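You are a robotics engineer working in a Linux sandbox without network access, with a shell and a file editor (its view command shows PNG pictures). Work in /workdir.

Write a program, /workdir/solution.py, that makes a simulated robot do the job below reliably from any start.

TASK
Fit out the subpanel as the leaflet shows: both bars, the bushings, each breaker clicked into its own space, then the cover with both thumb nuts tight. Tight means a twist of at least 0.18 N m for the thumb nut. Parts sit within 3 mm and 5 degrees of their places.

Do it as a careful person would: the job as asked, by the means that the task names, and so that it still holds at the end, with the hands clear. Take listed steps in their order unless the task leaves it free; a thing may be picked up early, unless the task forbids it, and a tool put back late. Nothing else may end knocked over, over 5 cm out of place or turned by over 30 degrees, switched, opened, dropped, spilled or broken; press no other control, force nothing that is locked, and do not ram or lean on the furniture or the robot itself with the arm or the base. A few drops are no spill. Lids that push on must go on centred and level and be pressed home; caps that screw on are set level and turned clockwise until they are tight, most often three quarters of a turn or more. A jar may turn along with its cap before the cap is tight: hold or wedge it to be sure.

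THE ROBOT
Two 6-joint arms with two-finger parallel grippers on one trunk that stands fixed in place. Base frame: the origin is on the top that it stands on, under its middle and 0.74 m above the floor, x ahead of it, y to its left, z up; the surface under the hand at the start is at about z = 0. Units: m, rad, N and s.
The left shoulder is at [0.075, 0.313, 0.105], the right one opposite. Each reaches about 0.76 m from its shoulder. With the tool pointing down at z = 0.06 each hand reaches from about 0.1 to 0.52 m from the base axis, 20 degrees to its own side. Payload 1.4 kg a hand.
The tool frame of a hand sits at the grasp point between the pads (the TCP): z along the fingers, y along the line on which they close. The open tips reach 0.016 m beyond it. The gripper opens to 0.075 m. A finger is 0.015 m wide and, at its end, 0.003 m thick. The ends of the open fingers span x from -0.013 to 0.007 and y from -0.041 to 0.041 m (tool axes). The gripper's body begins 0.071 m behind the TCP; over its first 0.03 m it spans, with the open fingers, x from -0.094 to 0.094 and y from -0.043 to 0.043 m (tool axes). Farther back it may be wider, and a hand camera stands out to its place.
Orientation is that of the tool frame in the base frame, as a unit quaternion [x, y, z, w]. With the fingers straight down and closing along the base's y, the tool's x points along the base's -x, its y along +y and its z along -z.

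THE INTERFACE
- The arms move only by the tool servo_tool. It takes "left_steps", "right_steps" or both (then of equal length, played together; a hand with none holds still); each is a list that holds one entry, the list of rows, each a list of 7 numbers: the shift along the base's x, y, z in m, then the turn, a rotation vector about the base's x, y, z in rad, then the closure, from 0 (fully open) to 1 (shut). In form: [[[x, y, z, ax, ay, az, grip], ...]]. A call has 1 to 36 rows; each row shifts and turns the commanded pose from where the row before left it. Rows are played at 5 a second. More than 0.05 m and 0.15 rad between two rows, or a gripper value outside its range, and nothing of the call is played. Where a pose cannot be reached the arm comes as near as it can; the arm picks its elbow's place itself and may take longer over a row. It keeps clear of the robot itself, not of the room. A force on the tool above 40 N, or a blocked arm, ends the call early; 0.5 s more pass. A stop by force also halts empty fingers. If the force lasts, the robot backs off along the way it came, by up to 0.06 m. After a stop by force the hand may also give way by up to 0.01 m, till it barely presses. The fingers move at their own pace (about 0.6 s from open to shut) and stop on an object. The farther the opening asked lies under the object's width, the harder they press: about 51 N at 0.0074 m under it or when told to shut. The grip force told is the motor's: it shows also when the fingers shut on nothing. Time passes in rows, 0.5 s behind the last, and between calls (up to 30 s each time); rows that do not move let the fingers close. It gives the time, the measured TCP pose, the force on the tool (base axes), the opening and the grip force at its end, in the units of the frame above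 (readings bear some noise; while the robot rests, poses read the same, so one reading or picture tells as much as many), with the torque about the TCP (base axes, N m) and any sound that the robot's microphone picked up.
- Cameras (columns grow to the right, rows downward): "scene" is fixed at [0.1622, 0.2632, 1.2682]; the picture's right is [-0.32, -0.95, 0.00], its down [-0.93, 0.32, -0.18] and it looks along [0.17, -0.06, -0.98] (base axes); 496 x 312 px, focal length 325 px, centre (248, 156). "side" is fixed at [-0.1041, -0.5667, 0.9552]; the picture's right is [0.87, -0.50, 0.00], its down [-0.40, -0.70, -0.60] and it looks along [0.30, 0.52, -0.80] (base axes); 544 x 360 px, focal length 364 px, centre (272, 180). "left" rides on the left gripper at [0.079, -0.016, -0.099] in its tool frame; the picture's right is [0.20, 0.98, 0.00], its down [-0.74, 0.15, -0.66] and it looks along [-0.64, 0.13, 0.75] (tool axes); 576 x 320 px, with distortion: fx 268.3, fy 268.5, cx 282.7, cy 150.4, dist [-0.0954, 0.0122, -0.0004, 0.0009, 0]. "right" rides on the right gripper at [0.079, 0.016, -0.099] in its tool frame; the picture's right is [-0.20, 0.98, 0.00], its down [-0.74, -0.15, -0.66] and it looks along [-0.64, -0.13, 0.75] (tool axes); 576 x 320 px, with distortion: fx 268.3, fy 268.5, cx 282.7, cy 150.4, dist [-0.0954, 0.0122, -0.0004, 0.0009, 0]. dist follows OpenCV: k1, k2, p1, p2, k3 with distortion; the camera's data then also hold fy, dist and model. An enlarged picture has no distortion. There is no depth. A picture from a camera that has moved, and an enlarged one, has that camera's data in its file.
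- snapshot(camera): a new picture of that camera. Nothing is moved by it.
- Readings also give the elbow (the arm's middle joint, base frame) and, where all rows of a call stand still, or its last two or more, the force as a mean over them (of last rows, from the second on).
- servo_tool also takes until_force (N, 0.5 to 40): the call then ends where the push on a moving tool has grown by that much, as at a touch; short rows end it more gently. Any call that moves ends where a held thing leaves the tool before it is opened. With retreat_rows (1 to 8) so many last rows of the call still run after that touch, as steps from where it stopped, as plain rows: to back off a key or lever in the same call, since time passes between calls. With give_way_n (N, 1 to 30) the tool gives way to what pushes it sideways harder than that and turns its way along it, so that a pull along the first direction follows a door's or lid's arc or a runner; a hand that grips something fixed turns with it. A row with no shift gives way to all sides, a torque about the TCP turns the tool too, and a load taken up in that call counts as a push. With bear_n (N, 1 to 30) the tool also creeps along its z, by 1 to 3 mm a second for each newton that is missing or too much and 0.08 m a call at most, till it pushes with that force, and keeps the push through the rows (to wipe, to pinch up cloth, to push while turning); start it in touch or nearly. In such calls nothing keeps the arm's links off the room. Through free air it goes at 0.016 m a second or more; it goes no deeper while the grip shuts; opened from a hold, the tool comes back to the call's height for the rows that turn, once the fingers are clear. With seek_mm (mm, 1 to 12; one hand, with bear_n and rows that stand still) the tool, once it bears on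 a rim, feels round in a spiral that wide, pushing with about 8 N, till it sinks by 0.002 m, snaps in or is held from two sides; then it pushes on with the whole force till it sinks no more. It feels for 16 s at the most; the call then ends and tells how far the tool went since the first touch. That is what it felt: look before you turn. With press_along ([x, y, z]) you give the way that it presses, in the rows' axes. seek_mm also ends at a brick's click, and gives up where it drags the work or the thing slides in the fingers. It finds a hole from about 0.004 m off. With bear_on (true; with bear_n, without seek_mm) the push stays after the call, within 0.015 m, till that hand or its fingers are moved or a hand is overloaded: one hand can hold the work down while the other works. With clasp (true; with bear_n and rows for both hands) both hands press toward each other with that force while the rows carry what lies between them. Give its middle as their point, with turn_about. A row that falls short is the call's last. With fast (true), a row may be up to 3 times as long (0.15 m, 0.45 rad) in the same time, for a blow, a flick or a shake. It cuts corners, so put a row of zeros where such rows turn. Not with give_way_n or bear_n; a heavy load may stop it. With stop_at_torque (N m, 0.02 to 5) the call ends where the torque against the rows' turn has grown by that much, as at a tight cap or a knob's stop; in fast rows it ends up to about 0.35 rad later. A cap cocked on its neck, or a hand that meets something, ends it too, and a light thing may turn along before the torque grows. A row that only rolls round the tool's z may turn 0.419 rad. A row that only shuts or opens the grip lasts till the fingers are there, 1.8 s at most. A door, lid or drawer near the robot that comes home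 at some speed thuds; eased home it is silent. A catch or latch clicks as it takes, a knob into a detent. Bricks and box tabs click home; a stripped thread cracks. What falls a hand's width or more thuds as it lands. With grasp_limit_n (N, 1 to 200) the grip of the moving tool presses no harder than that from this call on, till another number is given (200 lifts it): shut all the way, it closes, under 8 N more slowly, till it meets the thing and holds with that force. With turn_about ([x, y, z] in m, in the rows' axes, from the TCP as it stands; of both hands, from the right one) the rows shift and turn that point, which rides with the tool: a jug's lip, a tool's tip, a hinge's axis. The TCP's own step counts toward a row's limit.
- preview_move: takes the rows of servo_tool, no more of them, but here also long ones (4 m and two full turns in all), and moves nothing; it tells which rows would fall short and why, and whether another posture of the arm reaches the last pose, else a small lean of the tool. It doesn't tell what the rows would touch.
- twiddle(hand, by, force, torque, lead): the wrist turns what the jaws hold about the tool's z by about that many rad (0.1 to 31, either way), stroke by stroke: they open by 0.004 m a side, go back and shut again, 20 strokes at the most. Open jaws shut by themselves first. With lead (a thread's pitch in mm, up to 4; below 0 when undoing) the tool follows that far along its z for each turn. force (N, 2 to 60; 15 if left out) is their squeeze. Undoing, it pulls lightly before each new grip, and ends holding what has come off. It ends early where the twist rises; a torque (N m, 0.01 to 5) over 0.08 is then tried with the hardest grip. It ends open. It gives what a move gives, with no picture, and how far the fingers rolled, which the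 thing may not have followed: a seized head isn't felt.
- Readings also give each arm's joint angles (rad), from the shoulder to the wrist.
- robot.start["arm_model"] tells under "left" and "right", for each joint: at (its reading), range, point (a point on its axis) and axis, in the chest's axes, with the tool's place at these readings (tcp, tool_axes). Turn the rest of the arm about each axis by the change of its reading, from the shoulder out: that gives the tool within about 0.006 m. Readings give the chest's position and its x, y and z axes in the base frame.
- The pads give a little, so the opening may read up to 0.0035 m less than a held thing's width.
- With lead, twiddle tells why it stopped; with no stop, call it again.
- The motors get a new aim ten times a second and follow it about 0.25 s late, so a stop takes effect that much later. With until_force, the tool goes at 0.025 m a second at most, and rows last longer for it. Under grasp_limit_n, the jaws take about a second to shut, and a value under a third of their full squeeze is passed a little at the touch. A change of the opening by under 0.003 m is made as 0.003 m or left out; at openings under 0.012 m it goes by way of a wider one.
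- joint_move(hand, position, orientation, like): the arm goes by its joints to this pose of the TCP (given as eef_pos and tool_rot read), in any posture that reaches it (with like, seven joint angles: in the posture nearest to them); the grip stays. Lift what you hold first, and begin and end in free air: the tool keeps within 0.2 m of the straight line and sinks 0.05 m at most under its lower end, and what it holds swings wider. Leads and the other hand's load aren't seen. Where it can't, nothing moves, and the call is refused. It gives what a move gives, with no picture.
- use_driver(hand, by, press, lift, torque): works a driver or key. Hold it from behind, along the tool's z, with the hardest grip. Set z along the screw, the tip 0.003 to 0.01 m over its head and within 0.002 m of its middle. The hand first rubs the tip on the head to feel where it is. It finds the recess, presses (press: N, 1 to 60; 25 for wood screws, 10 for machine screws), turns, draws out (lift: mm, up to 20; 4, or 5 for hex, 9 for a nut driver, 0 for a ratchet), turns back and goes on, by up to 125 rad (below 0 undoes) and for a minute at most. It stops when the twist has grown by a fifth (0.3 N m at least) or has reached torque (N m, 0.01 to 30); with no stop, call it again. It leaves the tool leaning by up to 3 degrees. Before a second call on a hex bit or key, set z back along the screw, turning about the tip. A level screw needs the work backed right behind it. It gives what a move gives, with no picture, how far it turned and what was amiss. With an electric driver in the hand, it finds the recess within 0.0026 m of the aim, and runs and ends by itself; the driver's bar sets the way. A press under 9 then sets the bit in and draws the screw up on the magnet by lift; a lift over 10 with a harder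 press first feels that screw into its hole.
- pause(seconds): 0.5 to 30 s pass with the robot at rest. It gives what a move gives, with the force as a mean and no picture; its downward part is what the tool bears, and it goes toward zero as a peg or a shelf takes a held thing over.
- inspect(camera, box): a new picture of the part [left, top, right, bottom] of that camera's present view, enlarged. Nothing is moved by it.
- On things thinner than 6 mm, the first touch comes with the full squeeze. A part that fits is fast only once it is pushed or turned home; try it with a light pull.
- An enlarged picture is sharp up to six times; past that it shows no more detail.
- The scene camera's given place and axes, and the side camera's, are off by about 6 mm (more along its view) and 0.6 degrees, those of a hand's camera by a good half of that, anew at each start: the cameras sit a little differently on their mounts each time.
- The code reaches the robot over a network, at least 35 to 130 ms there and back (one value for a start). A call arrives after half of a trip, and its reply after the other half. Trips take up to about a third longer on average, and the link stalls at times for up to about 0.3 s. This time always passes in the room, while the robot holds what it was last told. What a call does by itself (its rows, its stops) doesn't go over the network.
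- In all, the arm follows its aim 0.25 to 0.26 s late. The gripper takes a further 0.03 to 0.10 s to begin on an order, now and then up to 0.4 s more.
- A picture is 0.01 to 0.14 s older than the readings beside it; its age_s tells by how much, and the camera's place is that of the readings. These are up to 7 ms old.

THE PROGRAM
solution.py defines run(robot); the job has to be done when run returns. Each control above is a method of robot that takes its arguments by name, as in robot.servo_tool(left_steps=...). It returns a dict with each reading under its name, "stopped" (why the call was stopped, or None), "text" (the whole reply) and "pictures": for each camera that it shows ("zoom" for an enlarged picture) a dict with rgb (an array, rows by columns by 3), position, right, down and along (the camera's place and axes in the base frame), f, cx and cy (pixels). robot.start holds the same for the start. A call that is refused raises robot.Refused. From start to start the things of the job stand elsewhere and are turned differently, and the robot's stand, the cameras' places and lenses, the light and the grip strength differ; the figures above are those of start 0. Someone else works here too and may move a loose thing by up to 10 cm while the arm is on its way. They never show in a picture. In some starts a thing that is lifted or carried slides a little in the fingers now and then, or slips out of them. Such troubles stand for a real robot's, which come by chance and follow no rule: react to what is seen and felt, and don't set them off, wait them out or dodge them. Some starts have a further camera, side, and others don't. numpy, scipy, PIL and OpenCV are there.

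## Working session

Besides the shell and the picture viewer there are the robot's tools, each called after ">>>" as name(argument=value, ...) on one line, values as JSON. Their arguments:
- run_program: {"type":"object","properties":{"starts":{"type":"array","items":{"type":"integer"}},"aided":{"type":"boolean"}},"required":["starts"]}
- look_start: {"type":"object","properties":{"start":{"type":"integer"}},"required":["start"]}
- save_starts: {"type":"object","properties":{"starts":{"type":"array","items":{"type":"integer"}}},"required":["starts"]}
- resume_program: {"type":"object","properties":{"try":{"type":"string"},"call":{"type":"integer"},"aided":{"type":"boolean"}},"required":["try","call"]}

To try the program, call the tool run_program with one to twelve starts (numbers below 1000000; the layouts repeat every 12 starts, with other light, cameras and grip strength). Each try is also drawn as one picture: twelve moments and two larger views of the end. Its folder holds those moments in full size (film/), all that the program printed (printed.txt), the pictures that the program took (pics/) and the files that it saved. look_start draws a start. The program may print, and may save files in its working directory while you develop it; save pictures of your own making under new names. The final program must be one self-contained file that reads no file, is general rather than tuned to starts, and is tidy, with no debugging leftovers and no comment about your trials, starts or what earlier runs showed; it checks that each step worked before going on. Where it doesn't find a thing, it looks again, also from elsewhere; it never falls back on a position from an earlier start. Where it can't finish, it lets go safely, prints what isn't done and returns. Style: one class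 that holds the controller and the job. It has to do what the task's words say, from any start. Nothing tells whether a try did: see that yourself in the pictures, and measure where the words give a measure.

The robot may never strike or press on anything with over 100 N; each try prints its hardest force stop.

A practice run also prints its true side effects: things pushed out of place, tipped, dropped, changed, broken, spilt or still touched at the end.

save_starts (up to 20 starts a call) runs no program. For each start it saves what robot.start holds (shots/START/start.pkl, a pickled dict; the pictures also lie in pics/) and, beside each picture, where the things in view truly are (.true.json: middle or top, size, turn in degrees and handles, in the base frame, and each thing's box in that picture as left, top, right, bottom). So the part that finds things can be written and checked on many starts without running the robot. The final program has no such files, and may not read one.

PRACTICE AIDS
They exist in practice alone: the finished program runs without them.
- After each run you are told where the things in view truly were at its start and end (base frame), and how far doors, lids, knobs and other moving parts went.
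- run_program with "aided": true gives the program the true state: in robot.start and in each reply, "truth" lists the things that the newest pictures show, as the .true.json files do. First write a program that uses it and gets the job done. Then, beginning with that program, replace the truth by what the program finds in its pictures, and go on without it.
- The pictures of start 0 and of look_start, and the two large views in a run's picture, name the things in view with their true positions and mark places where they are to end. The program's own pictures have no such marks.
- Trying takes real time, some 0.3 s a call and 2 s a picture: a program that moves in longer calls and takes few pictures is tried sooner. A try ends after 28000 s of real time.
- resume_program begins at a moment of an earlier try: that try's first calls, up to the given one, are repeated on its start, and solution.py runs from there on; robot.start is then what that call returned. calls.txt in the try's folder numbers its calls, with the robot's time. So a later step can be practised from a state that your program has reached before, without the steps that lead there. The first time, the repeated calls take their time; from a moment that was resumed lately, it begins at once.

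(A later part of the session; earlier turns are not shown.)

```bash
cd /workdir; cat src/c_view.py src/d_find.py
```

```text
# ---------------------------------------------------------------- pictures

def view(picture, place=None):
    """An undistorted picture with its camera; place overrides where the camera is said to be."""
    if place is None:
        axes = np.c_[picture["right"], picture["down"], picture["along"]]
        place = pose(picture["position"], Rotation.from_matrix(axes).as_matrix())
    rgb = np.asarray(picture["rgb"])
    return NS(rgb=rgb, T=place, f=picture["f"], c=np.array([picture["cx"], picture["cy"]]) - 0.5,
              grey=cv2.GaussianBlur(np.sqrt(rgb.astype(np.float32) + 10) * 20, (0, 0), 0.8),
              blind=np.zeros(rgb.shape[:2], np.uint8), strokes={}, odds=None)


def pixels(v, points):
    X = apply(inv(v.T), points)
    return v.c + v.f * X[..., :2] / np.maximum(X[..., 2:], 1e-3)


def on_level(v, uv, height):
    """Where the rays of pixels meet a level plane."""
    rays = np.concatenate([(uv - v.c) / v.f, np.ones(uv.shape[:-1] + (1,))], -1) @ v.T[:3, :3].T
    return v.T[:3, 3] + rays * (height - v.T[2, 3]) / np.minimum(rays[..., 2:], -1e-3)


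def paint(image, v, points, value=1):
    """Fill the outline that a convex body has in a picture."""
    points = points[apply(inv(v.T), points)[:, 2] > 0.01]
    if len(points) > 2:
        corners = np.round(pixels(v, points).clip(-5000, 5000)).astype(np.int32)
        cv2.fillConvexPoly(image, cv2.convexHull(corners), value)


def hidden(hulls, eye, points):
    rays = points - eye
    end = 1 - 0.6 * MM / norm(rays, axis=1)
    out = np.zeros(len(points), bool)
    for hull in hulls:
        rate = rays @ hull[:, :3].T
        with np.errstate(divide="ignore", invalid="ignore"):
            t = -(hull[:, :3] @ eye + hull[:, 3] + 5e-5) / rate
        enter, leave = np.where(rate < 0, t, 0).max(1), np.where(rate > 0, t, 9).min(1)
        out |= (enter < leave) & (enter < end) & (leave > 0)
    return out


def in_sight(v, s, T, points, facing, others=()):
    """Indices of a shape's points that face the camera and that nothing covers."""
    world = apply(T, points)
    uv = pixels(v, world)
    i = np.flatnonzero(facing & (uv > 3).all(1) & (uv < np.array(v.blind.shape[::-1]) - 4).all(1))
    i = i[v.blind[uv[i, 1].astype(int), uv[i, 0].astype(int)] == 0]
    for other, place in [(s, T), *others]:
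        back = inv(place)
        i = i[~hidden(other.hulls, apply(back, v.T[:3, 3]), apply(back, world[i]))]
    return i


def seen_edges(v, s, T, others=()):
    rays = apply(inv(T), v.T[:3, 3]) - s.edge
    one, two = (rays * s.side1).sum(1) > 0, (rays * s.side2).sum(1) > 0
    return in_sight(v, s, T, s.edge, np.where(s.rounded, one ^ two, one | two), others)


def edge_normals(v, s, T, i):
    uv = pixels(v, apply(T, s.edge[i]))
    t = pixels(v, apply(T, s.edge[i] + 1e-4 * s.along[i])) - uv
    t /= norm(t, axis=1)[:, None] + 1e-12
    return uv, np.c_[-t[:, 1], t[:, 0]]


def steps_across(v, uv, n, reach):
    """Offsets and strengths of the changes in colour on short lines across edges."""
    k = np.arange(-reach - 1, reach + 1.01, 0.5)
    profile = 0
    for aside in (-1.5, 0, 1.5):
        grid = ((uv + aside * np.c_[n[:, 1], -n[:, 0]])[:, None] + k[:, None] * n[:, None]).astype(np.float32)
        profile = profile + cv2.remap(v.grey, grid[..., 0], grid[..., 1], cv2.INTER_LINEAR,
                                      borderMode=cv2.BORDER_REPLICATE) / 3
    change = norm(profile[:, 2:] - profile[:, :-2], axis=2)
    before, here, after = change[:, :-2], change[:, 1:-1], change[:, 2:]
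    peak = (here >= before) & (here > after)
    offset = k[2:-2] + 0.25 * (before - after) / np.minimum(before - 2 * here + after, -1e-6)
    return np.where(peak, offset, 99), np.where(peak, here, 0)


def about(centre, x):
    """A shift and a turn about a point."""
    R = rot(x[3:])
    return pose(centre + x[:3] - R @ centre, R)


def apart(s, T, old):
    """The shift and the turn about its middle that bring a shape from an old pose to T."""
    return np.r_[apply(T, s.centre) - apply(old, s.centre), rotvec(T @ inv(old))]


def lever(arm):
    """How a point moves with a shift and a turn about another that lies an arm's length before it."""
    return np.block([[np.eye(3), np.cross(arm, np.eye(3))], [np.zeros((3, 3)), np.eye(3)]])


def pixel_rates(v, points, centre):
    """How the pixels of points move (n, 2, 6) with a shift and a turn about a centre."""
    X = apply(inv(v.T), points)
    pull = (np.eye(2, 3) - X[:, :2, None] / X[:, 2:, None] * UP) * v.f / X[:, 2:, None] @ v.T[:3, :3].T
    return np.concatenate([pull, np.cross((points - centre)[:, None], pull)], -1)


def fit(v, s, T, doubt, reaches=(8, 5, 3, 2), others=(), prior=None):
    """Pull a shape's edges onto the picture's. doubt: the covariance of how far it may be from the prior."""
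    prior, weight = T if prior is None else prior, inv(doubt)
    for reach in reaches:
        i = seen_edges(v, s, T, others)
        if len(i) < 12:
            return NS(T=T, match=0.0, count=0, info=np.zeros((6, 6)))
        uv, n = edge_normals(v, s, T, i)
        offset, strength = steps_across(v, uv, n, reach)
        trust, rows = strength ** 2 / (strength ** 2 + 49), np.arange(len(i))
        for again in range(4):
            world, centre = apply(T, s.edge[i]), apply(T, s.centre)
            now = ((pixels(v, world) - uv) * n).sum(1)
            scale = max(reach / (1.5 + again), 0.7)
            j = (trust * np.sqrt(strength + 5) / (1 + ((offset - now[:, None]) / scale) ** 2)).argmax(1)
            miss = offset[rows, j] - now
            w = trust[rows, j] / (1 + (miss / scale) ** 2) ** 2 / 4
            J = (n[:, :, None] * pixel_rates(v, world, centre)).sum(1)
            info = J.T @ (J * w[:, None])
            T = about(centre, np.linalg.solve(info + weight, J.T @ (w * miss) - weight @ apart(s, T, prior))) @ T
    return NS(T=T, match=float((trust[rows, j] * (np.abs(miss) < 1.2)).mean()), count=len(i), info=info)


def strokes(v, blur):
    """For eight directions, how clearly the picture has an edge across them."""
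    if blur not in v.strokes:
        gx, gy = cv2.Sobel(v.grey, cv2.CV_32F, 1, 0) / 8, cv2.Sobel(v.grey, cv2.CV_32F, 0, 1) / 8
        xx, xy, yy = (gx * gx).sum(2), (gx * gy).sum(2), (gy * gy).sum(2)
        maps = []
        for a in np.arange(8) * np.pi / 8:
            share = (np.cos(a) ** 2 * xx + np.sin(2 * a) * xy + np.sin(a) ** 2 * yy) / (xx + yy + 40)
            maps.append(cv2.GaussianBlur((share * share * share * (v.blind == 0)).astype(np.float32), (0, 0), blur))
        v.strokes[blur] = np.array(maps)
    return v.strokes[blur]


def lookup(maps, layer, uv):
    at = np.rint(uv).astype(int)
    return maps[layer, at[..., 1].clip(0, maps.shape[1] - 1), at[..., 0].clip(0, maps.shape[2] - 1)]


def edge_scores(v, s, T, shifts, others=(), blur=1.5):
    """How well a shape's edges lie on the picture's, for each of some shifts."""
    i = seen_edges(v, s, T, others)
    if len(i) < 12:
        return np.zeros(len(shifts))
    i = i[::max(1, len(i) // 200)]
    _, n = edge_normals(v, s, T, i)
    layer = np.round(np.arctan2(n[:, 1], n[:, 0]) * 8 / np.pi).astype(int) % 8
    return lookup(strokes(v, blur), layer, pixels(v, apply(T, s.edge[i]) + shifts[:, None])).mean(1)


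def grid(reach, step, axes=((1, 0, 0), (0, 1, 0))):
    """Shifts (m) on a square grid in a plane; reach and step in mm."""
    k = np.arange(-int(reach / step), int(reach / step) + 1) * step * MM
    return np.stack(np.meshgrid(k, k), -1).reshape(-1, 2) @ np.array(axes, float)


# ---------------------------------------------------------------- finding things on the table

# Logarithms of brightness, red / green and blue / green against the wood: mean, then spread.
TONES = [("wood", (0.0, 0.0, 0.0), (0.05, 0.015, 0.033)), ("wood", (-0.15, 0.02, -0.04), (0.13, 0.022, 0.045)),
         ("dark", (-0.70, -0.02, 0.08), (0.20, 0.04, 0.07)), ("grey", (-0.06, -0.05, 0.10), (0.17, 0.025, 0.04)),
         ("white", (0.17, -0.04, 0.08), (0.10, 0.03, 0.05)), ("red", (-0.70, 0.70, 0.0), (0.25, 0.20, 0.10)),
         ("orange", (-0.25, 0.32, -0.50), (0.20, 0.08, 0.16)), ("yellow", (0.0, 0.03, -0.72), (0.22, 0.06, 0.20)),
         ("blue", (-0.35, -0.32, 0.46), (0.22, 0.12, 0.14)), ("brass", (-0.32, 0.15, -0.50), (0.22, 0.05, 0.15)),
         ("brown", (-0.22, 0.11, -0.21), (0.20, 0.035, 0.06))]
ALIKE = [("grey", "white"), ("yellow", "brass")]


def bare_wood(v, tone):
    """The tone that the bare table has across a picture."""
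    small = tone[2::4, 2::4]
    uv = np.stack(np.meshgrid(np.arange(small.shape[1]), np.arange(small.shape[0])), -1) * 4.0 + 2
    place = on_level(v, uv, 0.0)
    table = (v.blind[2::4, 2::4] == 0) & (np.abs(place[..., 0] - 0.3) < 0.36) & (np.abs(place[..., 1]) < 0.95)
    if table.sum() < 100:
        table[:] = True
    warmth = small[..., 1] - small[..., 2]
    light = table & (small[..., 0] > np.percentile(small[table][:, 0], 80) - 0.4)
    near = light & (warmth >= np.percentile(warmth[light], 50))
    wood = np.zeros_like(small) + np.median(small[near], 0)
    span = float(np.sqrt(table.sum()))
    for blur, width in ((span / 4, 2.0), (span / 7, 1.5), (span / 12, 1.2), (span / 20, 1.0)):
        off = (small - wood) / width
        near = (v.blind[2::4, 2::4] == 0) & (np.abs(off) < [0.15, 0.04, 0.08]).all(-1) & (off[..., 2] - off[..., 1] < 0.06 / width)
        near = near.astype(np.float32) * np.where(table, 1, 0.3).astype(np.float32)
        wood += (cv2.GaussianBlur((small - wood) * near[..., None], (0, 0), blur)
                 / (cv2.GaussianBlur(near, (0, 0), blur)[..., None] + 0.05))
    return cv2.resize(wood, tone.shape[1::-1])


def read_colours(v):
    """For each colour and pixel, how strongly the pixel speaks for it (1) or against it (-1)."""
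    logs = np.log(cv2.GaussianBlur(v.rgb.astype(np.float32), (0, 0), 0.8) + 4)
    tone = np.dstack([logs[..., 1], logs[..., 0] - logs[..., 1], logs[..., 2] - logs[..., 1]])
    tone -= bare_wood(v, tone)
    like = np.zeros((len(COLOURS),) + tone.shape[:2], np.float32)
    for colour, mean, width in TONES:
        far = sum(((tone[..., k] - mean[k]) / width[k]) ** 2 for k in range(3))
        like[COLOURS.index(colour)] += (1 + far / 8) ** -5.5 / np.prod(width) ** 0.5
    like /= like.sum(0) + 1e-9
    for pair in ALIKE:
        both = [COLOURS.index(c) for c in pair]
        like[both] = like[both].sum(0)
    like[COLOURS.index("any")] = 1 - like[0]
    v.odds = (like - like[0]) * (v.blind == 0)
    v.odds[0] = -v.odds[COLOURS.index("any")]
    change = (cv2.Sobel(v.grey, cv2.CV_32F, 1, 0) ** 2 + cv2.Sobel(v.grey, cv2.CV_32F, 0, 1) ** 2).sum(2) / 64
    v.sharp = change / (change + 100)


def blot(v, bodies, grow=0):
    """Take convex bodies out of a picture."""
    mask = np.zeros_like(v.blind)
    for body in bodies:
        paint(mask, v, body)
    mask = cv2.dilate(mask, np.ones((2 * grow + 1,) * 2, np.uint8))
    v.blind |= mask
    for maps in [v.odds] * (v.odds is not None) + list(v.strokes.values()):
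        maps[:, mask > 0] = 0


def solids_of(thing):
    return [apply(thing.T, solid) for solid in thing.kind.shape.solids]


def facing_spots(v, s, T, most=150):
    """Places, colours and shares of the points on a shape's near faces."""
    rays = apply(inv(T), v.T[:3, 3]) - s.spot
    area = s.area * (rays * s.facing).sum(1) / norm(rays, axis=1)
    i = np.flatnonzero(area > 0.05 * s.area)
    i = i[np.argsort((i * 0.618034) % 1)[:most]]
    return apply(T, s.spot[i]), s.tint[i], area[i] / area[i].sum()


def around(v, k, T):
    """Points on the table just outside a thing's outline."""
    outline = cv2.convexHull(pixels(v, apply(T, k.shape.corners)).astype(np.float32))[:, 0]
    outline = np.vstack([outline, outline[:1]])
    length = np.r_[0, np.cumsum(norm(np.diff(outline, axis=0), axis=1))]
    at = np.linspace(0, length[-1], 40, endpoint=False)
    points = on_level(v, np.c_[np.interp(at, length, outline[:, 0]), np.interp(at, length, outline[:, 1])], 0.0)
    along = np.roll(points, -1, 0) - np.roll(points, 1, 0)
    out = np.cross(along, UP) / (norm(along, axis=1)[:, None] + 1e-9)
    return points + out * np.sign(((points - points.mean(0)) * out).sum()) * (3 * MM + 0.06 * k.size)


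def colour_scores(v, k, T, shifts):
    points, tint, share = facing_spots(v, k.shape, T)
    return (lookup(v.odds, tint, pixels(v, points + shifts[:, None])) @ share
            + 0.4 * lookup(v.odds, 0, pixels(v, around(v, k, T) + shifts[:, None])).mean(1))


def judge(v, k, T, others=()):
    """How well a thing explains the picture, by colour and edges, and how much of it shows."""
    s, eye = k.shape, apply(inv(T), v.T[:3, 3])
    area = s.area * ((eye - s.spot) * s.facing).sum(1) / norm(eye - s.spot, axis=1)
    front = np.flatnonzero(area > 0)
    front = front[~hidden(s.hulls, eye, s.spot[front])]
    i = in_sight(v, s, T, s.spot, area > 0, others)
    found = NS(kind=k, T=T, shown=area[i].sum() / max(area[front].sum(), 1e-9), colour=0.0, cap=0.0, edges=0.0, score=0.0)
    if len(i) >= 8:
        odds = lookup(v.odds, s.tint[i], pixels(v, apply(T, s.spot[i])))
        cap = s.tint[i] == COLOURS.index(k.cap or ("dark" if k.name in ("nut", "neutral bar") else k.key))
        found.colour = float(odds @ area[i] / area[i].sum())
        found.cap = float(odds[cap].mean()) if cap.any() else 0.0
        found.edges = fit(v, s, T, spread(*[0.2] * 6), (2,), others).match
        bare = lookup(v.odds, 0, pixels(v, around(v, k, T))).mean()
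        found.score = 0.5 * found.colour + 0.2 * found.cap + 0.2 * bare + 1.5 * found.edges + 0.2 * min(found.shown, 0.7)
    return found


def level_spread(k):
    """How far a thing on the table may be from a first guess; the cover can lie aslant on its stand."""
    return spread(*{"cover": (8, 8, 6, 2.5, 2.5, 8), "leaflet": (8, 8, 3, 0.5, 1, 4)}.get(k.name, (6, 6, 0.5, 0.3, 0.3, 8)))


def polish(v, k, T, reach, swing):
    """The best fit within some mm and degrees of a pose on the table."""
    s, shifts = k.shape, grid(reach, reach / 4)
    blur = max(1.5, round(reach / 10 * MM * v.f / norm(v.T[:3, 3] - T[:3, 3])))
    trials = [about(apply(T, s.centre), np.r_[0, 0, 0, 0, 0, rad(a)]) @ T for a in np.linspace(-swing, swing, 5)]
    scores = np.array([0.5 * colour_scores(v, k, t, shifts) + edge_scores(v, s, t, shifts, blur=blur) * blur / 1.5 for t in trials])
    a, b = np.unravel_index(scores.argmax(), scores.shape)
    return judge(v, k, fit(v, s, shifted(trials[a], shifts[b]), level_spread(k), (2 * blur + 2, blur + 2, 2)).T)


def search_at(v, k, seed, rests):
    """The best ways for a thing to lie where its main colour shows at a pixel."""
    s, tries = k.shape, []
    reach = max(0.4 * k.size, norm(s.centre - s.corners, axis=1).max() - k.size / 2) / MM
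    shifts, step = grid(reach, reach / (5 if reach < 25 else 8)), 10 if k.size < 0.1 else 6
    for r in rests:
        for yaw in k.yaws(r, step):
            T = rz(yaw) @ k.rests[r]
            T = shifted(T, on_level(v, seed, 0.0) * [1, 1, 0])
            points, tint, share = facing_spots(v, s, T)
            share = share * ((tint == COLOURS.index(k.key)) + 1e-6)
            middle = share @ points / share.sum()
            T = shifted(T, on_level(v, seed, middle[2]) - middle)
            scores = colour_scores(v, k, T, shifts)
            if k.key == "grey":
                scores += 2 * edge_scores(v, s, T, shifts)
            tries.append((scores.max(), shifted(T, shifts[scores.argmax()])))
    tries.sort(key=lambda t: -t[0])
    picked = []
    for score, T in tries:
        if score > max(0.2, 0.75 * tries[0][0]) and len(picked) < 5 and all(distance(T, o)[1] > 2.2 * step for o in picked):
            picked.append(T)
    return [polish(v, k, T, max(reach / 5, 3), step * 0.7) for T in picked]


def seeds(v, k):
    """Pixels within the arms' reach where a thing's main colour and edges are densest, the best first."""
    size = k.size * v.f / norm(v.T[:3, 3] - on_level(v, np.array(v.blind.shape[::-1]) / 2, 0.0))
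    shrink = max(1, int(size / 8))
    colour, sharp = (cv2.GaussianBlur(cv2.resize(m, None, fx=1 / shrink, fy=1 / shrink, interpolation=cv2.INTER_AREA),
                                      (0, 0), size / shrink / 3.5)
                     for m in (v.odds[COLOURS.index(k.key)].clip(0, 1), v.sharp * (v.blind == 0)))
    pale = k.key in ("grey", "white")
    dense = (colour + 0.1) * sharp if pale else colour
    rows, columns = np.nonzero((dense >= cv2.dilate(dense, np.ones((5, 5), np.uint8))) & (dense > (0.015 if pale else 0.15)))
    uv = ((np.c_[columns, rows] + 0.5) * shrink - 0.5)[np.argsort(-dense[rows, columns])]
    x, y, _ = on_level(v, uv, 0.0).T
    return uv[(x > -0.13) & (np.hypot(x - 0.06, np.abs(y) - 0.3) < 0.7 + k.size)], size


PLAUSIBLE, CERTAIN = 1.35, 1.85


def plausible(found, cap=0.0):
    return found.score > PLAUSIBLE and found.shown > 0.35 and (found.kind.cap is None or found.cap > cap)


def find(v, kinds, most, every_rest, refuted):
    """Up to so many things of these kinds, which share their main colour. Each is taken out of the picture.

    Refuted are pairs of a kind and a point where a closer look has shown that it is not.
    """
    def credible(f):
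        return plausible(f) and all(k is not f.kind or norm(point - apply(f.T, k.shape.centre)) > 0.012 for k, point in refuted)
    things, doubtful, tried = [], [], []
    while len(things) < most:
        points, size = seeds(v, kinds[0])
        fresh = [p for p in points if all(norm(p - old) > size / 4 for old in tried)]
        if fresh and len(tried) < 2 * most + 8:
            tried.append(fresh[0])
            (x, y), r = fresh[0].astype(int), int(size) + 1
            for k in kinds:
                window = v.odds[COLOURS.index(k.cap or "any"), max(0, y - r):y + r, max(0, x - r):x + r]
                if (window > 0.5).sum() > 0.02 * size ** 2:
                    doubtful += search_at(v, k, fresh[0], range(len(k.rests)) if every_rest else k.usual)
            if not any(f.score > CERTAIN and credible(f) for f in doubtful):
                continue
        doubtful = sorted(filter(credible, doubtful), key=lambda f: -f.score)
        if not doubtful:
            break
        things.append(doubtful.pop(0))
        blot(v, solids_of(things[-1]), 12 if kinds[0].name == "leaflet" else 2)
        doubtful = [judge(v, f.kind, f.T) for f in doubtful]
    return things


def track(v, k, T, doubt, others=()):
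    """The best fit of a thing that is expected at T, give or take a covariance."""
    s, rng, starts = k.shape, np.random.default_rng(0), [T]
    i = seen_edges(v, s, T, others)
    if len(i) < 12:
        return fit(v, s, T, doubt, (2,), others)
    i = i[::max(1, len(i) // 120)]
    centre, root = apply(T, s.centre), np.linalg.cholesky(doubt)
    uv, n = edge_normals(v, s, T, i)
    layer = np.round(np.arctan2(n[:, 1], n[:, 0]) * 8 / np.pi).astype(int) % 8
    rates = pixel_rates(v, apply(T, s.edge[i]), centre) @ root
    wander = np.sqrt((rates ** 2).sum((1, 2)).mean())
    if wander > 1.2:
        points, tint, share = facing_spots(v, s, T, 80)
        spots, spot_rates = pixels(v, points), pixel_rates(v, points, centre) @ root
        draws, width = 1.5 * rng.normal(size=(int(min(150 * wander, 3000)), 6)), 1.5
        for blur in [b for b in (6, 3) if b < wander / 2] + [1.5, 1.5]:
            scores = lookup(strokes(v, blur), layer, uv + np.moveaxis(rates @ draws.T, -1, 0)).mean(1) * blur / 1.5
            if v.odds is not None:
                scores += 0.3 * lookup(v.odds, tint, spots + np.moveaxis(spot_rates @ draws.T, -1, 0)) @ share
            best = draws[np.argsort(0.001 * (draws ** 2).sum(1) - scores)[:20]]
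            width *= 0.45
            draws = np.vstack([best, np.repeat(best, 25, 0) + width * rng.normal(size=(500, 6))])
        picked = [np.zeros(6)]
        for draw in best:
            if len(picked) < 3 and all(np.sqrt(((rates @ (draw - old)) ** 2).sum(1).mean()) > 2.5 for old in picked):
                picked.append(draw)
        starts = [about(centre, root @ draw) @ T for draw in picked]
    fits = [fit(v, s, start, 4 * doubt, (5, 3, 2) if wander > 1.2 else (3, 2), others, T) for start in starts]
    for f in fits:
        off = apart(s, f.T, T)
        f.surprise = off @ np.linalg.solve(doubt, off)
    return max(fits, key=lambda f: f.match - 0.002 * f.surprise)
```

```bash
cd /workdir; cat src/e_body.py src/f_sense.py
```

```text
# ---------------------------------------------------------------- the robot's body

def tube(a, b, radius):
    """Points whose hull is a capsule."""
    ball = np.array([(x, y, z) for x in (-1, 0, 1) for y in (-1, 0, 1) for z in (-1, 0, 1) if x or y or z], float)
    ball *= radius / norm(ball, axis=1)[:, None]
    return np.vstack([a + ball, b + ball])


# One finger, level by level: z, x from, x to, thickness (mm).
FINGER = [(16, -7, 5, 3), (8, -13, 7, 5), (0, -20, 7, 8), (-22, -42, 8, 15), (-37, -62, 9, 23), (-50, -94, 10, 30),
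          (-64, -94, 10, 30)]
PALM = [block(-94, 10, -48, 48, -88, -62), block(-94, -10, -34, 34, -140, -88)]


def finger(side, gap, first=0, last=None):
    """Corners (m, tool frame) of some levels of a finger."""
    return np.array([(x, side * (gap / MM / 2 + y), z) for z, x0, x1, thick in FINGER[first:last]
                     for x in (x0, x1) for y in (0, thick)]) * MM


def lens_side(hand):
    return 1 if hand == "right" else -1


def hand_bodies(hand, gap):
    camera = np.array([0.084, 0.016 * lens_side(hand), -0.107])
    return ([finger(s, gap, i, i + 2) for s in (-1, 1) for i in range(len(FINGER) - 1)] + PALM
            + [tube(camera, camera, 0.024), tube(camera, np.array([-0.01, 0, -0.12]), 0.012)])


def arm_bodies(base, q, hand, gap):
    """Convex bodies of an arm, as points in the base frame."""
    frames = links(base, q)
    at = [T[:3, 3] for T in frames]
    crook = apply(frames[2], np.array([-0.055, 0, 0.045]))
    return ([FOOT.corners + at[0], tube(at[0], at[0] + 0.1 * UP, 0.045), tube(at[1], at[2], 0.045), tube(at[2], crook, 0.052),
             tube(crook, at[3], 0.045), tube(at[3], at[4], 0.052), tube(at[4], apply(frames[5], 0.05 * UP), 0.045)]
            + [apply(frames[6], body) for body in hand_bodies(hand, gap)])


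def along_edges(solid, spacing):
    """Points on the edges of a prism."""
    k = len(solid) // 2
    pairs = [(a + i, a + (i + 1) % k) for a in (0, k) for i in range(k)] + [(i, k + i) for i in range(k)]
    points = np.vstack([np.linspace(solid[a], solid[b], int(norm(solid[a] - solid[b]) / spacing) + 2) for a, b in pairs])
    return np.unique(points.round(5), axis=0)


def finger_points(gap, spacing):
    rails = [finger(side, gap).reshape(-1, 4, 3) for side in (-1, 1)]
    rails = [r[:, k] for r in rails for k in range(4)] + [r[2:, 1::2].mean(1) for r in rails]
    return np.vstack([np.linspace(a, b, int(norm(a - b) / spacing) + 1, endpoint=False)
                      for rail in rails for a, b in zip(rail, rail[1:])])


def hand_outline(hand):
    """Points (tool frame) on the shut hand, how each moves as the hand opens, and the room (m) that each needs."""
    camera = np.array([0.084, 0.016 * lens_side(hand), -0.107])
    balls = [(camera, 0.022), (camera * [0.6, 0.6, 1], 0.012), (np.array([-0.044, 0, -0.125]), 0.034)]
    fingers = finger_points(1e-6, 0.011)
    points = np.vstack([fingers, along_edges(PALM[0], 0.016)] + [tube(c, c, r)[:26:2] for c, r in balls])
    opens = np.sign(points) * [0, 0.5, 0] * (np.arange(len(points)) < len(fingers))[:, None]
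    return points, opens, 0.0005 + 0.04 * norm(points - [0, 0, 0.014], axis=1)


OUTLINES = {hand: hand_outline(hand) for hand in HANDS}


def hand_points(hand, gaps):
    points, opens, needs = OUTLINES[hand]
    return points + np.asarray(gaps)[..., None, None] * opens, needs


def capsules(frames):
    """An arm from its foot to its hand, as ends and radii."""
    at, sideways = [T[..., :3, 3] for T in frames], 0.015 * frames[0][..., :3, 1]
    crook = at[2] + frames[2][..., :3, :3] @ [-0.055, 0, 0.045]
    return [(at[0], at[0] + 0.05 * UP, 0.045), (at[1] - sideways, at[1] + sideways, 0.05), (at[1], at[2], 0.032),
            (at[2], crook, 0.05), (crook, at[3], 0.042), (at[3], at[4], 0.045),
            (at[4], at[5] + 0.05 * frames[5][..., :3, 2], 0.042)]


def from_capsules(points, bodies):
    """Distances of points (..., n, 3) from the nearest of some capsules."""
    out = np.inf
    for a, b, radius in bodies:
        a, b = a[..., None, :], b[..., None, :]
        t = (((points - a) * (b - a)).sum(-1) / ((b - a) ** 2).sum(-1)).clip(0, 1)
        out = np.minimum(out, norm(points - a - t[..., None] * (b - a), axis=-1) - radius)
    return out


def from_solids(solids, hulls, points, most):
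    """Distances of points (n, 3) from the nearest of some convex solids, up to a most for each."""
    out = np.zeros(len(points)) + most
    for solid, hull in zip(solids, hulls):
        i = np.flatnonzero(points[:, 2] < solid[:, 2].max() + out)
        away = norm(np.maximum(np.maximum(solid.min(0) - points[i], points[i] - solid.max(0)), 0), axis=1)
        i, away = i[away < out[i]], away[away < out[i]]
        out[i] = np.minimum(out[i], np.maximum(away, (points[i] @ hull[:, :3].T + hull[:, 3]).max(1)))
    return out


def clearance(obstacles, points, needs, most):
    """For sets of points (sets, n, 3), the least room that is left to shapes at their places."""
    flat, need = points.reshape(-1, 3), np.tile(needs, len(points))
    out = np.full(len(flat), most)
    for s, T, extra in obstacles:
        corners, reach = apply(T, s.corners), out + need + extra
        low, high = corners.min(0), corners.max(0)
        i = np.flatnonzero(flat[:, 2] < high[2] + reach)
        i = i[(np.maximum(low[:2] - flat[i, :2], flat[i, :2] - high[:2]) < reach[i, None]).all(1)]
        if len(i):
            out[i] = from_solids(s.solids, s.hulls, apply(inv(T), flat[i]), reach[i]) - need[i] - extra
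    return out.reshape(points.shape[:2]).min(1)


FOOT = shape([(block(-38, 38, -102, 102, 0, 8), "dark")], step=50, patch=50)
POLE = [(np.array([-0.02, 0, 0]), np.array([-0.02, 0, 0.03]), 0.064), (np.array([-0.02, 0, 0]), np.array([-0.2, 0, 0.6]), 0.04)]
TRUNK = [tube(*capsule) for capsule in POLE]


# ---------------------------------------------------------------- ways to hold things

OPEN, SPARE = 0.075, 10 * MM


def grasps_of(s, axis, width, aim, depth, limits, rolls, towards=2, cost=0.0, steepest=-1):
    """Grasps (tool poses in a thing's frame) that close along one of its axes, rolled about that axis.

    Unrolled, the fingers come down the axis named by towards. Their tips lie some depth beyond the aim and
    within the limits (mm). Grasps rolled no more than steepest also serve to fit the thing into its place.
    """
    closing, found = np.eye(3)[axis], []
    tip, opened = np.array([(-7, 0, 16), (5, 0, 16)]) * MM, finger_points(width * MM + SPARE, 2 * MM)
    for roll in rolls:
        for y in (closing, -closing):
            z = rot(closing * rad(roll)) @ -np.eye(3)[towards]
            G = pose(np.zeros(3), np.c_[np.cross(y, z), y, z])
            G = shifted(G, np.array(aim) * MM - apply(G, np.array([-2.5, 0, 16 - depth]) * MM))
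            low, high = np.array(limits[0]) * MM - apply(G, tip).min(0), np.array(limits[1]) * MM - apply(G, tip).max(0)
            G = shifted(G, np.where(low > high, (low + high) / 2, np.clip(0, low, high)))
            for lift in np.arange(0, 4, 0.5):
                if from_solids(s.solids, s.hulls, apply(mm(z=lift) @ G, opened), 0.01).min() > 3.2 * MM:
                    found.append(NS(G=mm(z=lift) @ G, width=width * MM, opening=width * MM + SPARE, axis=axis, odd=False,
                                    cost=cost + 0.08 * lift, fitting=(roll / 50) ** 2 if abs(roll) <= steepest else np.inf))
                    break
    return found


def ways_to_hold(k):
    s, upright, around = k.shape, range(-60, 61, 10), range(-180, 180, 20)
    half = s.corners[:, 1].max() / MM
    if k.family == "breaker":
        sides = [roll for roll in range(-180, 180, 15) if abs(abs(roll) - 90) <= 45]
        return (grasps_of(s, 0, 40, (0, 0, 55), 6, [(0, 3.5 - half, 49.5), (0, half - 3.5, 70)], range(-120, 121, 6), steepest=18)
                + grasps_of(s, 1, 2 * half, (0, 0, 36), 4, [(-34, 0, 3), (34, 0, 44)], range(-120, 121, 20), cost=0.1)
                + [g for x in (-29, 29) for g in grasps_of(s, 2, 46, (x, 0, 23), 6, [(-36, 3.5 - half, 23), (36, half - 3.5, 23)],
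                                                          sides, towards=0, cost=0.5)])
    if k.family == "bar":
        return (grasps_of(s, 1, 14, (0, 0, 7.5), 5, [(-40, 0, 3), (40, 0, 12)], [*upright, 180], steepest=30)
                + grasps_of(s, 2, 15, (0, 0, 7.5), 4, [(-40, -4, 7.5), (40, 4, 7.5)], around, towards=1, cost=0.3))
    if k.family == "bushing":
        return (grasps_of(s, 1, 16, (0, 0, 13), 7, [(-13, 0, 4), (13, 0, 22)], sorted({*upright, *around}), steepest=40)
                + grasps_of(s, 0, 32, (0, 0, 20), 4, [(0, -5, 14), (0, 5, 23)], range(-180, 180, 5), cost=0.3, steepest=50))
    if k.family == "nut":
        one = grasps_of(s, 1, 25.4, (0, 0, 8), 4, [(-9, 0, 4), (9, 0, 11)], [*upright, 180], steepest=0)
        for g in one:
            g.G[:2, 3] *= np.isinf(g.fitting)
        return [NS(**{**vars(g), "G": rz(yaw) @ g.G}) for yaw in range(0, 180, 30) for g in one]
    return grasps_of(s, 0, 8, (-14, 0, 13), 8, [(-14, -25, 5.5), (-14, 25, 20)], upright, steepest=30)


def grips_of(k):
    """The blocks of a thing that fingers can close on: axis, and least and greatest x, y and z (mm)."""
    half = k.shape.corners[:, 1].max() / MM
    return {"breaker": [(0, (-20, -half, 46), (20, half, 60)), (1, (-37, -half, 0), (37, half, 46)),
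                        (2, (20, -half, 0), (37, half, 46)), (2, (-37, -half, 0), (-20, half, 46)),
                        (2, (-20, -half, 0), (2, half, 60))],
            "bar": [(axis, (-45, -7, 0), (45, 7, 15)) for axis in (1, 2)],
            "bushing": [(axis, (-16, -8, 0), (16, 8, 26)) for axis in range(3)],
            "nut": [(1, (-6, -12.7, 3), (6, 12.7, 15)), (2, (-9, -9, 0), (9, 9, 15))],
            "cover": [(0, (-18, -30, 2), (-10, 30, 22))]}[k.family]


def odd_grasps(k, place, reachable):
    """Grasps that are tilted or skewed to a thing's faces, for one that lies awkwardly."""
    rng, found, count = np.random.default_rng(0), [], 12000
    pad = np.array([(x, 0, z) for z in np.arange(15, -12, -2) for x in np.arange(4, -7 - 0.75 * (16 - z), -2)]) * MM
    for axis, low, high in grips_of(k):
        low, high, normal = np.array(low) * MM, np.array(high) * MM, place[:3, axis]
        if abs(normal[2]) > 0.5:
            continue
        width, thin = high[axis] - low[axis], high[axis] - low[axis] < 0.017
        lean, azimuth = rad(60) * np.sqrt(rng.random(count)), rng.uniform(0, 2 * np.pi, count)
        z = np.c_[np.sin(lean) * np.cos(azimuth), np.sin(lean) * np.sin(azimuth), -np.cos(lean)]
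        spin = turn(2, rng.uniform(0, 2 * np.pi, count) * (k.family == "nut" and axis == 1))
        skew = rng.normal(0, rad(25 if thin else 8), count)
        y = (turn(2, skew) @ place @ spin)[:, :3, axis] * rng.choice([-1, 1], (count, 1))
        y = np.cross(z, np.cross(UP, y))
        y /= norm(y, axis=1)[:, None]
        G = np.tile(np.eye(4), (count, 1, 1))
        G[:, :3, :3] = np.swapaxes((place @ spin)[:, :3, :3], 1, 2) @ np.stack([np.cross(y, z), y, z], -1)
        aim = np.where(np.arange(3) == axis, (low + high) / 2, rng.uniform(low, high, (count, 3)))
        G[:, :3, 3] = aim - G[:, :3, :3] @ [-0.001, 0, 0.016]
        tilt, square = np.abs(np.arcsin(y[:, 2])), np.abs(G[:, axis, 1])
        opening = np.minimum(width / square + 0.02 * np.abs(np.tan(skew)) + 0.015 * np.tan(tilt) + SPARE - 2 * MM, OPEN)
        i = np.flatnonzero((tilt < rad(28)) & (square > 0.68) & (apply(place, aim)[:, 2] < 0.04))
        i = i[reachable(place @ spin[i] @ G[i])][:1200]
        areas = []
        for side in (-1, 1):
            points = apply(G[i], pad) + side * G[i, None, :3, 1] * (width / 2 / square[i])[:, None, None]
            areas.append(4 * np.delete((points > low) & (points < high), axis, -1).all(-1).sum(1))
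        i, area = i[np.min(areas, 0) > 50], np.min(areas, 0)[np.min(areas, 0) > 50]
        fingers = finger_points(1e-6, 3 * MM)
        fingers = fingers[fingers[:, 2] > -0.04]
        fingers = apply(spin[i] @ G[i], fingers + np.sign(fingers) * [0, 0.5, 0] * opening[i, None, None])
        free = (clearance([(k.shape, np.eye(4), 0)], fingers, np.zeros(fingers.shape[1]), 0.01) > 2.2 * MM) \
            & (apply(place, fingers)[..., 2].min(1) > 2 * MM)
        cost = 1 + (tilt[i] / rad(20)) ** 2 + (skew[i] / rad(35 if thin else 15)) ** 2 + 60 / area \
            + 10 * norm(aim[i] - k.shape.centre, axis=1)
        found += [NS(G=spin[j] @ G[j], width=width, opening=opening[j], axis=axis, odd=True, cost=c, fitting=np.inf)
                  for j, c in zip(i[free], cost[free])]
    return found


for each in KINDS.values():
    each.grasps = ways_to_hold(each) if each.name not in ("box", "leaflet", "carton") else []
    skin = np.vstack([each.shape.edge, each.shape.spot])
    each.skin = np.vstack([each.shape.corners[::1 + len(each.shape.corners) // 50], skin[::1 + len(skin) // 110]])


# ---------------------------------------------------------------- the controller and the job

BREAKERS = ["orange", "yellow", "white", "blue", "yellow", "yellow", "white"]
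STOCK = {"box": 1, "leaflet": 1, "cover": 1, "carton": 1, **{c + " breaker": BREAKERS.count(c) for c in BREAKERS},
         "bushing": 3, "ground bar": 1, "neutral bar": 1, "nut": 2}
SEARCHES = [["box"], ["leaflet"], ["cover"], ["carton"], [name for name in STOCK if "breaker" in name],
            ["bushing"], ["ground bar"], ["neutral bar"], ["nut"]]
BYSTANDERS = {"leaflet": 15 * MM, "carton": 8 * MM}
HOVER, CELL = 0.045, 0.004
TABLE_CORNER, TABLE_CELLS = np.array([-0.15, -1.05]), (240, 525)


class Fitter:
    """Holds what is known of the arms, the cameras and the things in one Kalman filter, and does the job.

    A step that goes wrong raises RuntimeError; the job then looks round and tries it anew.
    """

    def __init__(self, robot):
        start = robot.start
        self.robot, self.things, self.box, self.banned, self.refuted = robot, [], None, [], []
        self.busy = self.snapped = False
        self.x, self.P = np.zeros(0), np.zeros((0, 0))
        self.slats, self.to_slats = np.zeros(TABLE_CELLS, np.uint8), np.ones(TABLE_CELLS)
        self.arms = [NS(name=hand, base=np.add(start["chest position"], start["arm_model"][hand]["point"][0])[:2],
                        slot=self.allot(ARM_GUESS, ARM_DOUBT), q=None, held=None, opening=OPEN, astray=False) for hand in HANDS]
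        self.scene = NS(name="scene", slot=self.allot(np.zeros(6), spread(5, 5, 10, 0.6, 0.6, 0.6)))
        self.read(start)
        for source in [self.scene, *self.arms]:
            v = view(start["pictures"][source.name])
            source.size, source.f, source.c = np.array(v.blind.shape[::-1]), v.f, v.c
            source.lens = v.T if source is self.scene else inv(source.read) @ v.T

    # ------------------------------------------------------------ what is known

    def allot(self, mean, doubt):
        slot = slice(len(self.x), len(self.x) + len(mean))
        self.x, self.P = np.r_[self.x, mean], np.pad(self.P, (0, len(mean)))
        self.P[slot, slot] = doubt
        return slot

    def fade(self, slot, keep, doubt):
        """Keep only a share of what is known of some numbers, and add doubt."""
        self.x[slot] *= keep
        self.P[slot] *= keep
        self.P[:, slot] *= keep
        self.P[slot, slot] += doubt

    def learn(self, H, off, doubt):
        """Take in a measurement that is off by so much from what was expected, give or take a covariance."""
        gain = self.P @ H.T @ inv(doubt)
        self.x += gain @ off
        self.P -= gain @ H @ self.P
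        self.P = (self.P + self.P.T) / 2
        for t in self.things:
            t.T = about(apply(t.T, t.kind.shape.centre), self.x[t.slot]) @ t.T
            self.x[t.slot] = 0

    def read(self, reply):
        self.reply = reply
        self.snapped |= "snap" in reply.get("text", "").partition("heard:")[2].split("\n")[0]
        for a in self.arms:
            self.note_pose(a, pose(reply[a.name + "_eef_pos"], Rotation.from_quat(reply[a.name + "_tool_rot"]).as_matrix()))
            a.gap, a.force = reply[a.name + "_finger_gap"], np.array(reply[a.name + "_wrist_force"])

    def note_pose(self, a, read):
        q = inverse(a.base, read)[0]
        keep = 1 if a.q is None else np.exp(-norm(q - a.q) / 0.8)
        self.fade(slice(a.slot.start + LOCAL.start, a.slot.start + LOCAL.stop), keep, (1 - keep ** 2) * LOCAL_SPREAD)
        a.read, a.q = read, q

    def posture(self, a):
        """The angles at which the joints truly stand."""
        return a.q + bend(a.base, a.q, self.x[a.slot])

    def tool(self, a, learnt=None):
        learnt = self.x[a.slot] if learnt is None else learnt
        return forward(a.base, a.q + bend(a.base, a.q, learnt)) @ twist(learnt[LOCAL])

    def eye(self, source, learnt=None):
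        learnt = self.x[source.slot] if learnt is None else learnt
        if source is self.scene:
            return source.lens @ twist(learnt)
        return self.tool(source, learnt) @ source.lens @ twist(learnt[MOUNT])

    def frame(self, parent):
        """A thing's pose is kept in the frame of what bears it: the table (None), the box or an arm."""
        return np.eye(4) if parent is None else self.box.T if parent is self.box else self.tool(parent)

    def place_of(self, thing):
        return self.frame(thing.parent) @ thing.T

    def hand_over(self, thing, parent, place, doubt):
        """Note that something else bears a thing now; the doubt is in that one's axes."""
        thing.parent, thing.T = parent, inv(self.frame(parent)) @ place
        self.fade(thing.slot, 0, doubt)
        for a in self.arms:
            a.held = thing if parent is a else None if a.held is thing else a.held
            self.x[a.slot][LOAD] = MASS.get(a.held.kind.family, 0.02) if a.held else 0

    def loosen(self, thing, doubt):
        """Allow for a held thing having shifted and turned about the fingers' pads."""
        L = lever(apply(thing.T, thing.kind.shape.centre) - [0, 0, 0.01])
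        self.fade(thing.slot, 1, L @ doubt @ L.T)

    def loose(self):
        return [t for t in self.things if t.parent is None and t is not self.box]

    # ------------------------------------------------------------ looking

    def shot(self, source, box):
        return self.robot.inspect(camera=source.name, box=[float(b) for b in box])["pictures"]["zoom"]

    def picture(self, source, around=None):
        """A picture with the robot masked out. A hand's camera can zoom in round some points."""
        if source is self.scene:
            tiles = [[self.shot(source, np.r_[source.size * (i, j), source.size * (i + 1, j + 1)] / 3)
                      for i in range(3)] for j in range(3)]
            v = view({**tiles[0][0], "rgb": np.vstack([np.hstack([tile["rgb"] for tile in row]) for row in tiles])})
        else:
            low, size = np.zeros(2), source.size
            if around is not None:
                uv = pixels(NS(T=self.eye(source), f=source.f, c=source.c), around).clip(0, size)
                finest = source.f / norm(around.mean(0) - self.eye(source)[:3, 3]) / 3300
                size = size * ((np.ptp(uv, axis=0) + 24) / size).max().clip(min(finest, 1), 1)
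                low = ((uv.min(0) + uv.max(0) - size) / 2).clip(0, source.size - size)
            v = view(self.shot(source, np.r_[low, low + size]))
            self.note_pose(source, v.T @ inv(source.lens))
        v.source, v.T, learnt = source, self.eye(source), self.x[source.slot]
        v.rates = np.array([untwist(self.eye(source, learnt + step) @ inv(v.T)) for step in 1e-5 * np.eye(len(learnt))]).T / 1e-5
        bodies = list(TRUNK)
        for a in self.arms:
            parts = arm_bodies(a.base, self.posture(a), a.name, a.gap)
            bodies += parts[:4] if a is source else parts
        blot(v, bodies)
        if source is not self.scene:
            blot(v, [apply(self.tool(source), body) for body in hand_bodies(source.name, source.gap)[:-2]], int(v.f / 90))
        return v

    def covering(self, v, thing):
        """The shapes and places of the things that may hide part of one in a picture."""
        def outline(t):
            uv = pixels(v, apply(self.place_of(t), t.kind.shape.corners))
            return uv.min(0), uv.max(0)
        low, high = outline(thing)
        return [(t.kind.shape, self.place_of(t)) for t in self.things if t is not thing and not t.lost
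                and (outline(t)[0] < high).all() and (outline(t)[1] > low).all()]

    def sensitivity(self, v, thing):
        """How a thing's pose, as a picture shows it, depends on all that the filter holds."""
        centre, H = apply(self.place_of(thing), thing.kind.shape.centre), np.zeros((6, len(self.x)))
        H[:, v.source.slot] = -lever(centre) @ v.rates
        if thing.parent is v.source:
            H[:, v.source.slot][:, np.r_[:MOUNT.start, MOUNT.stop:len(ARM_GUESS)]] = 0
        elif thing.parent is not None and thing.parent is self.box:
            H[:, self.box.slot] = lever(centre - apply(self.box.T, self.box.kind.shape.centre))
        H[:, thing.slot] = np.kron(np.eye(2), self.frame(thing.parent)[:3, :3])
        return H

    def observe(self, v, thing):
        """Find a thing near where it is expected and learn from it. True if it is there, None if it is out of sight."""
        k, place, H, others = thing.kind, self.place_of(thing), self.sensitivity(v, thing), self.covering(v, thing)
        doubt = H @ self.P @ H.T + spread(*[0.2] * 6)
        found = track(v, k, place, doubt, others)
        found.seen = None if found.count < 25 else found.match > 0.3
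        if v.odds is not None and thing.parent is None and thing is not self.box:
            found.verdict = judge(v, k, found.T, others)
            found.seen = True if plausible(found.verdict, -0.4) else False if found.verdict.shown > 0.6 else None
        if found.seen:
            noise = inv(found.info + inv(spread(*[300] * 6)))
            off = (np.eye(6) + noise @ inv(4 * doubt)) @ apart(k.shape, found.T, place)
            noise = noise * (1 + found.count / 150) + spread(*[0.15] * 6)
            found.surprise = off @ np.linalg.solve(doubt + noise, off)
            self.learn(H, off, (doubt + noise) * max(1, found.surprise / 20))
            v.T = self.eye(v.source)
        return found

    def check(self, v, first=()):
        """Go over the things that a picture should show well. Those that it doesn't show count as lost."""
        read_colours(v)
        for thing in [self.box] * (self.box is not None) + list(first) + [t for t in self.loose() if t not in first]:
            centre = apply(thing.T, thing.kind.shape.centre)
            large = v.f * thing.kind.size / norm(centre - v.T[:3, 3]) > (12 if v.source is self.scene else 20)
            if large and thing.kind.name not in BYSTANDERS and apply(inv(v.T), centre)[2] > 0.03:
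                seen = self.observe(v, thing).seen
                if seen is not None and thing is not self.box:
                    thing.lost = not seen
                    if thing.lost and v.source is not self.scene:
                        self.refuted.append((thing.kind, centre))

    def missing(self, name):
        return STOCK[name] - sum(t.kind.name == name and not t.lost for t in self.things)

    def search(self, v):
        """Look in a checked picture for the things that are missing."""
        rest = NS(**{**vars(v), "blind": v.blind.copy(), "odds": v.odds.copy(), "strokes": {}})
        for thing in self.things:
            if not thing.lost:
                blot(rest, [apply(self.place_of(thing), solid) for solid in thing.kind.shape.solids],
                     12 if thing.kind.name == "leaflet" else 2)
        for names in SEARCHES:
            names = [name for name in names if self.missing(name) and (v.source is self.scene or name not in BYSTANDERS)]
            rest.T = v.T
            refuted = self.refuted if v.source is self.scene else ()
            for found in find(rest, [KINDS[n] for n in names], sum(map(self.missing, names)), self.busy, refuted) if names else ():
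                if self.missing(found.kind.name):
                    self.adopt(v, found)
        if v.source is self.scene:
            self.map_slats(rest)

    def adopt(self, v, found):
        """Take note of a thing that was found on the table."""
        k = found.kind
        lost = sorted((t for t in self.things if t.lost and t.kind is k), key=lambda t: distance(t.T, found.T)[0])
        self.things = [t for t in self.things if t not in lost[:1]]
        if k.name == "cover":
            place, doubt = found.T, spread(15, 15, 6, 2.5, 2.5, 5)
        else:
            place, doubt = settled(k, found.T), spread(15, 15, 0.1, 0.1, 0.1, 8)
        thing = NS(slot=self.allot(np.zeros(6), doubt), kind=k, T=place, parent=None, lost=False)
        self.things.append(thing)
        if k.name == "box":
            self.box = thing
        if k.name not in BYSTANDERS:
            self.observe(v, thing)

    def map_slats(self, v):
        """Note where the cover's wooden stand lies, or may lie hidden under it."""
        for cover in [t for t in self.loose() if t.kind.name == "cover" and not t.lost and not self.slats.any()]:
            cells = np.stack(np.meshgrid(*map(np.arange, TABLE_CELLS), indexing="ij"), -1) * CELL + TABLE_CORNER
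            points = np.dstack([cells, np.full(TABLE_CELLS, 0.008)])
            local = np.abs(apply(inv(cover.T), points))
            brown = lookup(v.odds, COLOURS.index("brown"), pixels(v, points)) > 0.3
            brown = cv2.morphologyEx(brown.astype(np.uint8), cv2.MORPH_OPEN, np.ones((2, 2), np.uint8))
            self.slats = (brown & (norm(local, axis=2) < 0.35) | (local[..., :2] < (0.097, 0.147)).all(-1)).astype(np.uint8)
            self.to_slats = cv2.distanceTransform(1 - self.slats, cv2.DIST_L2, 5) * CELL
```

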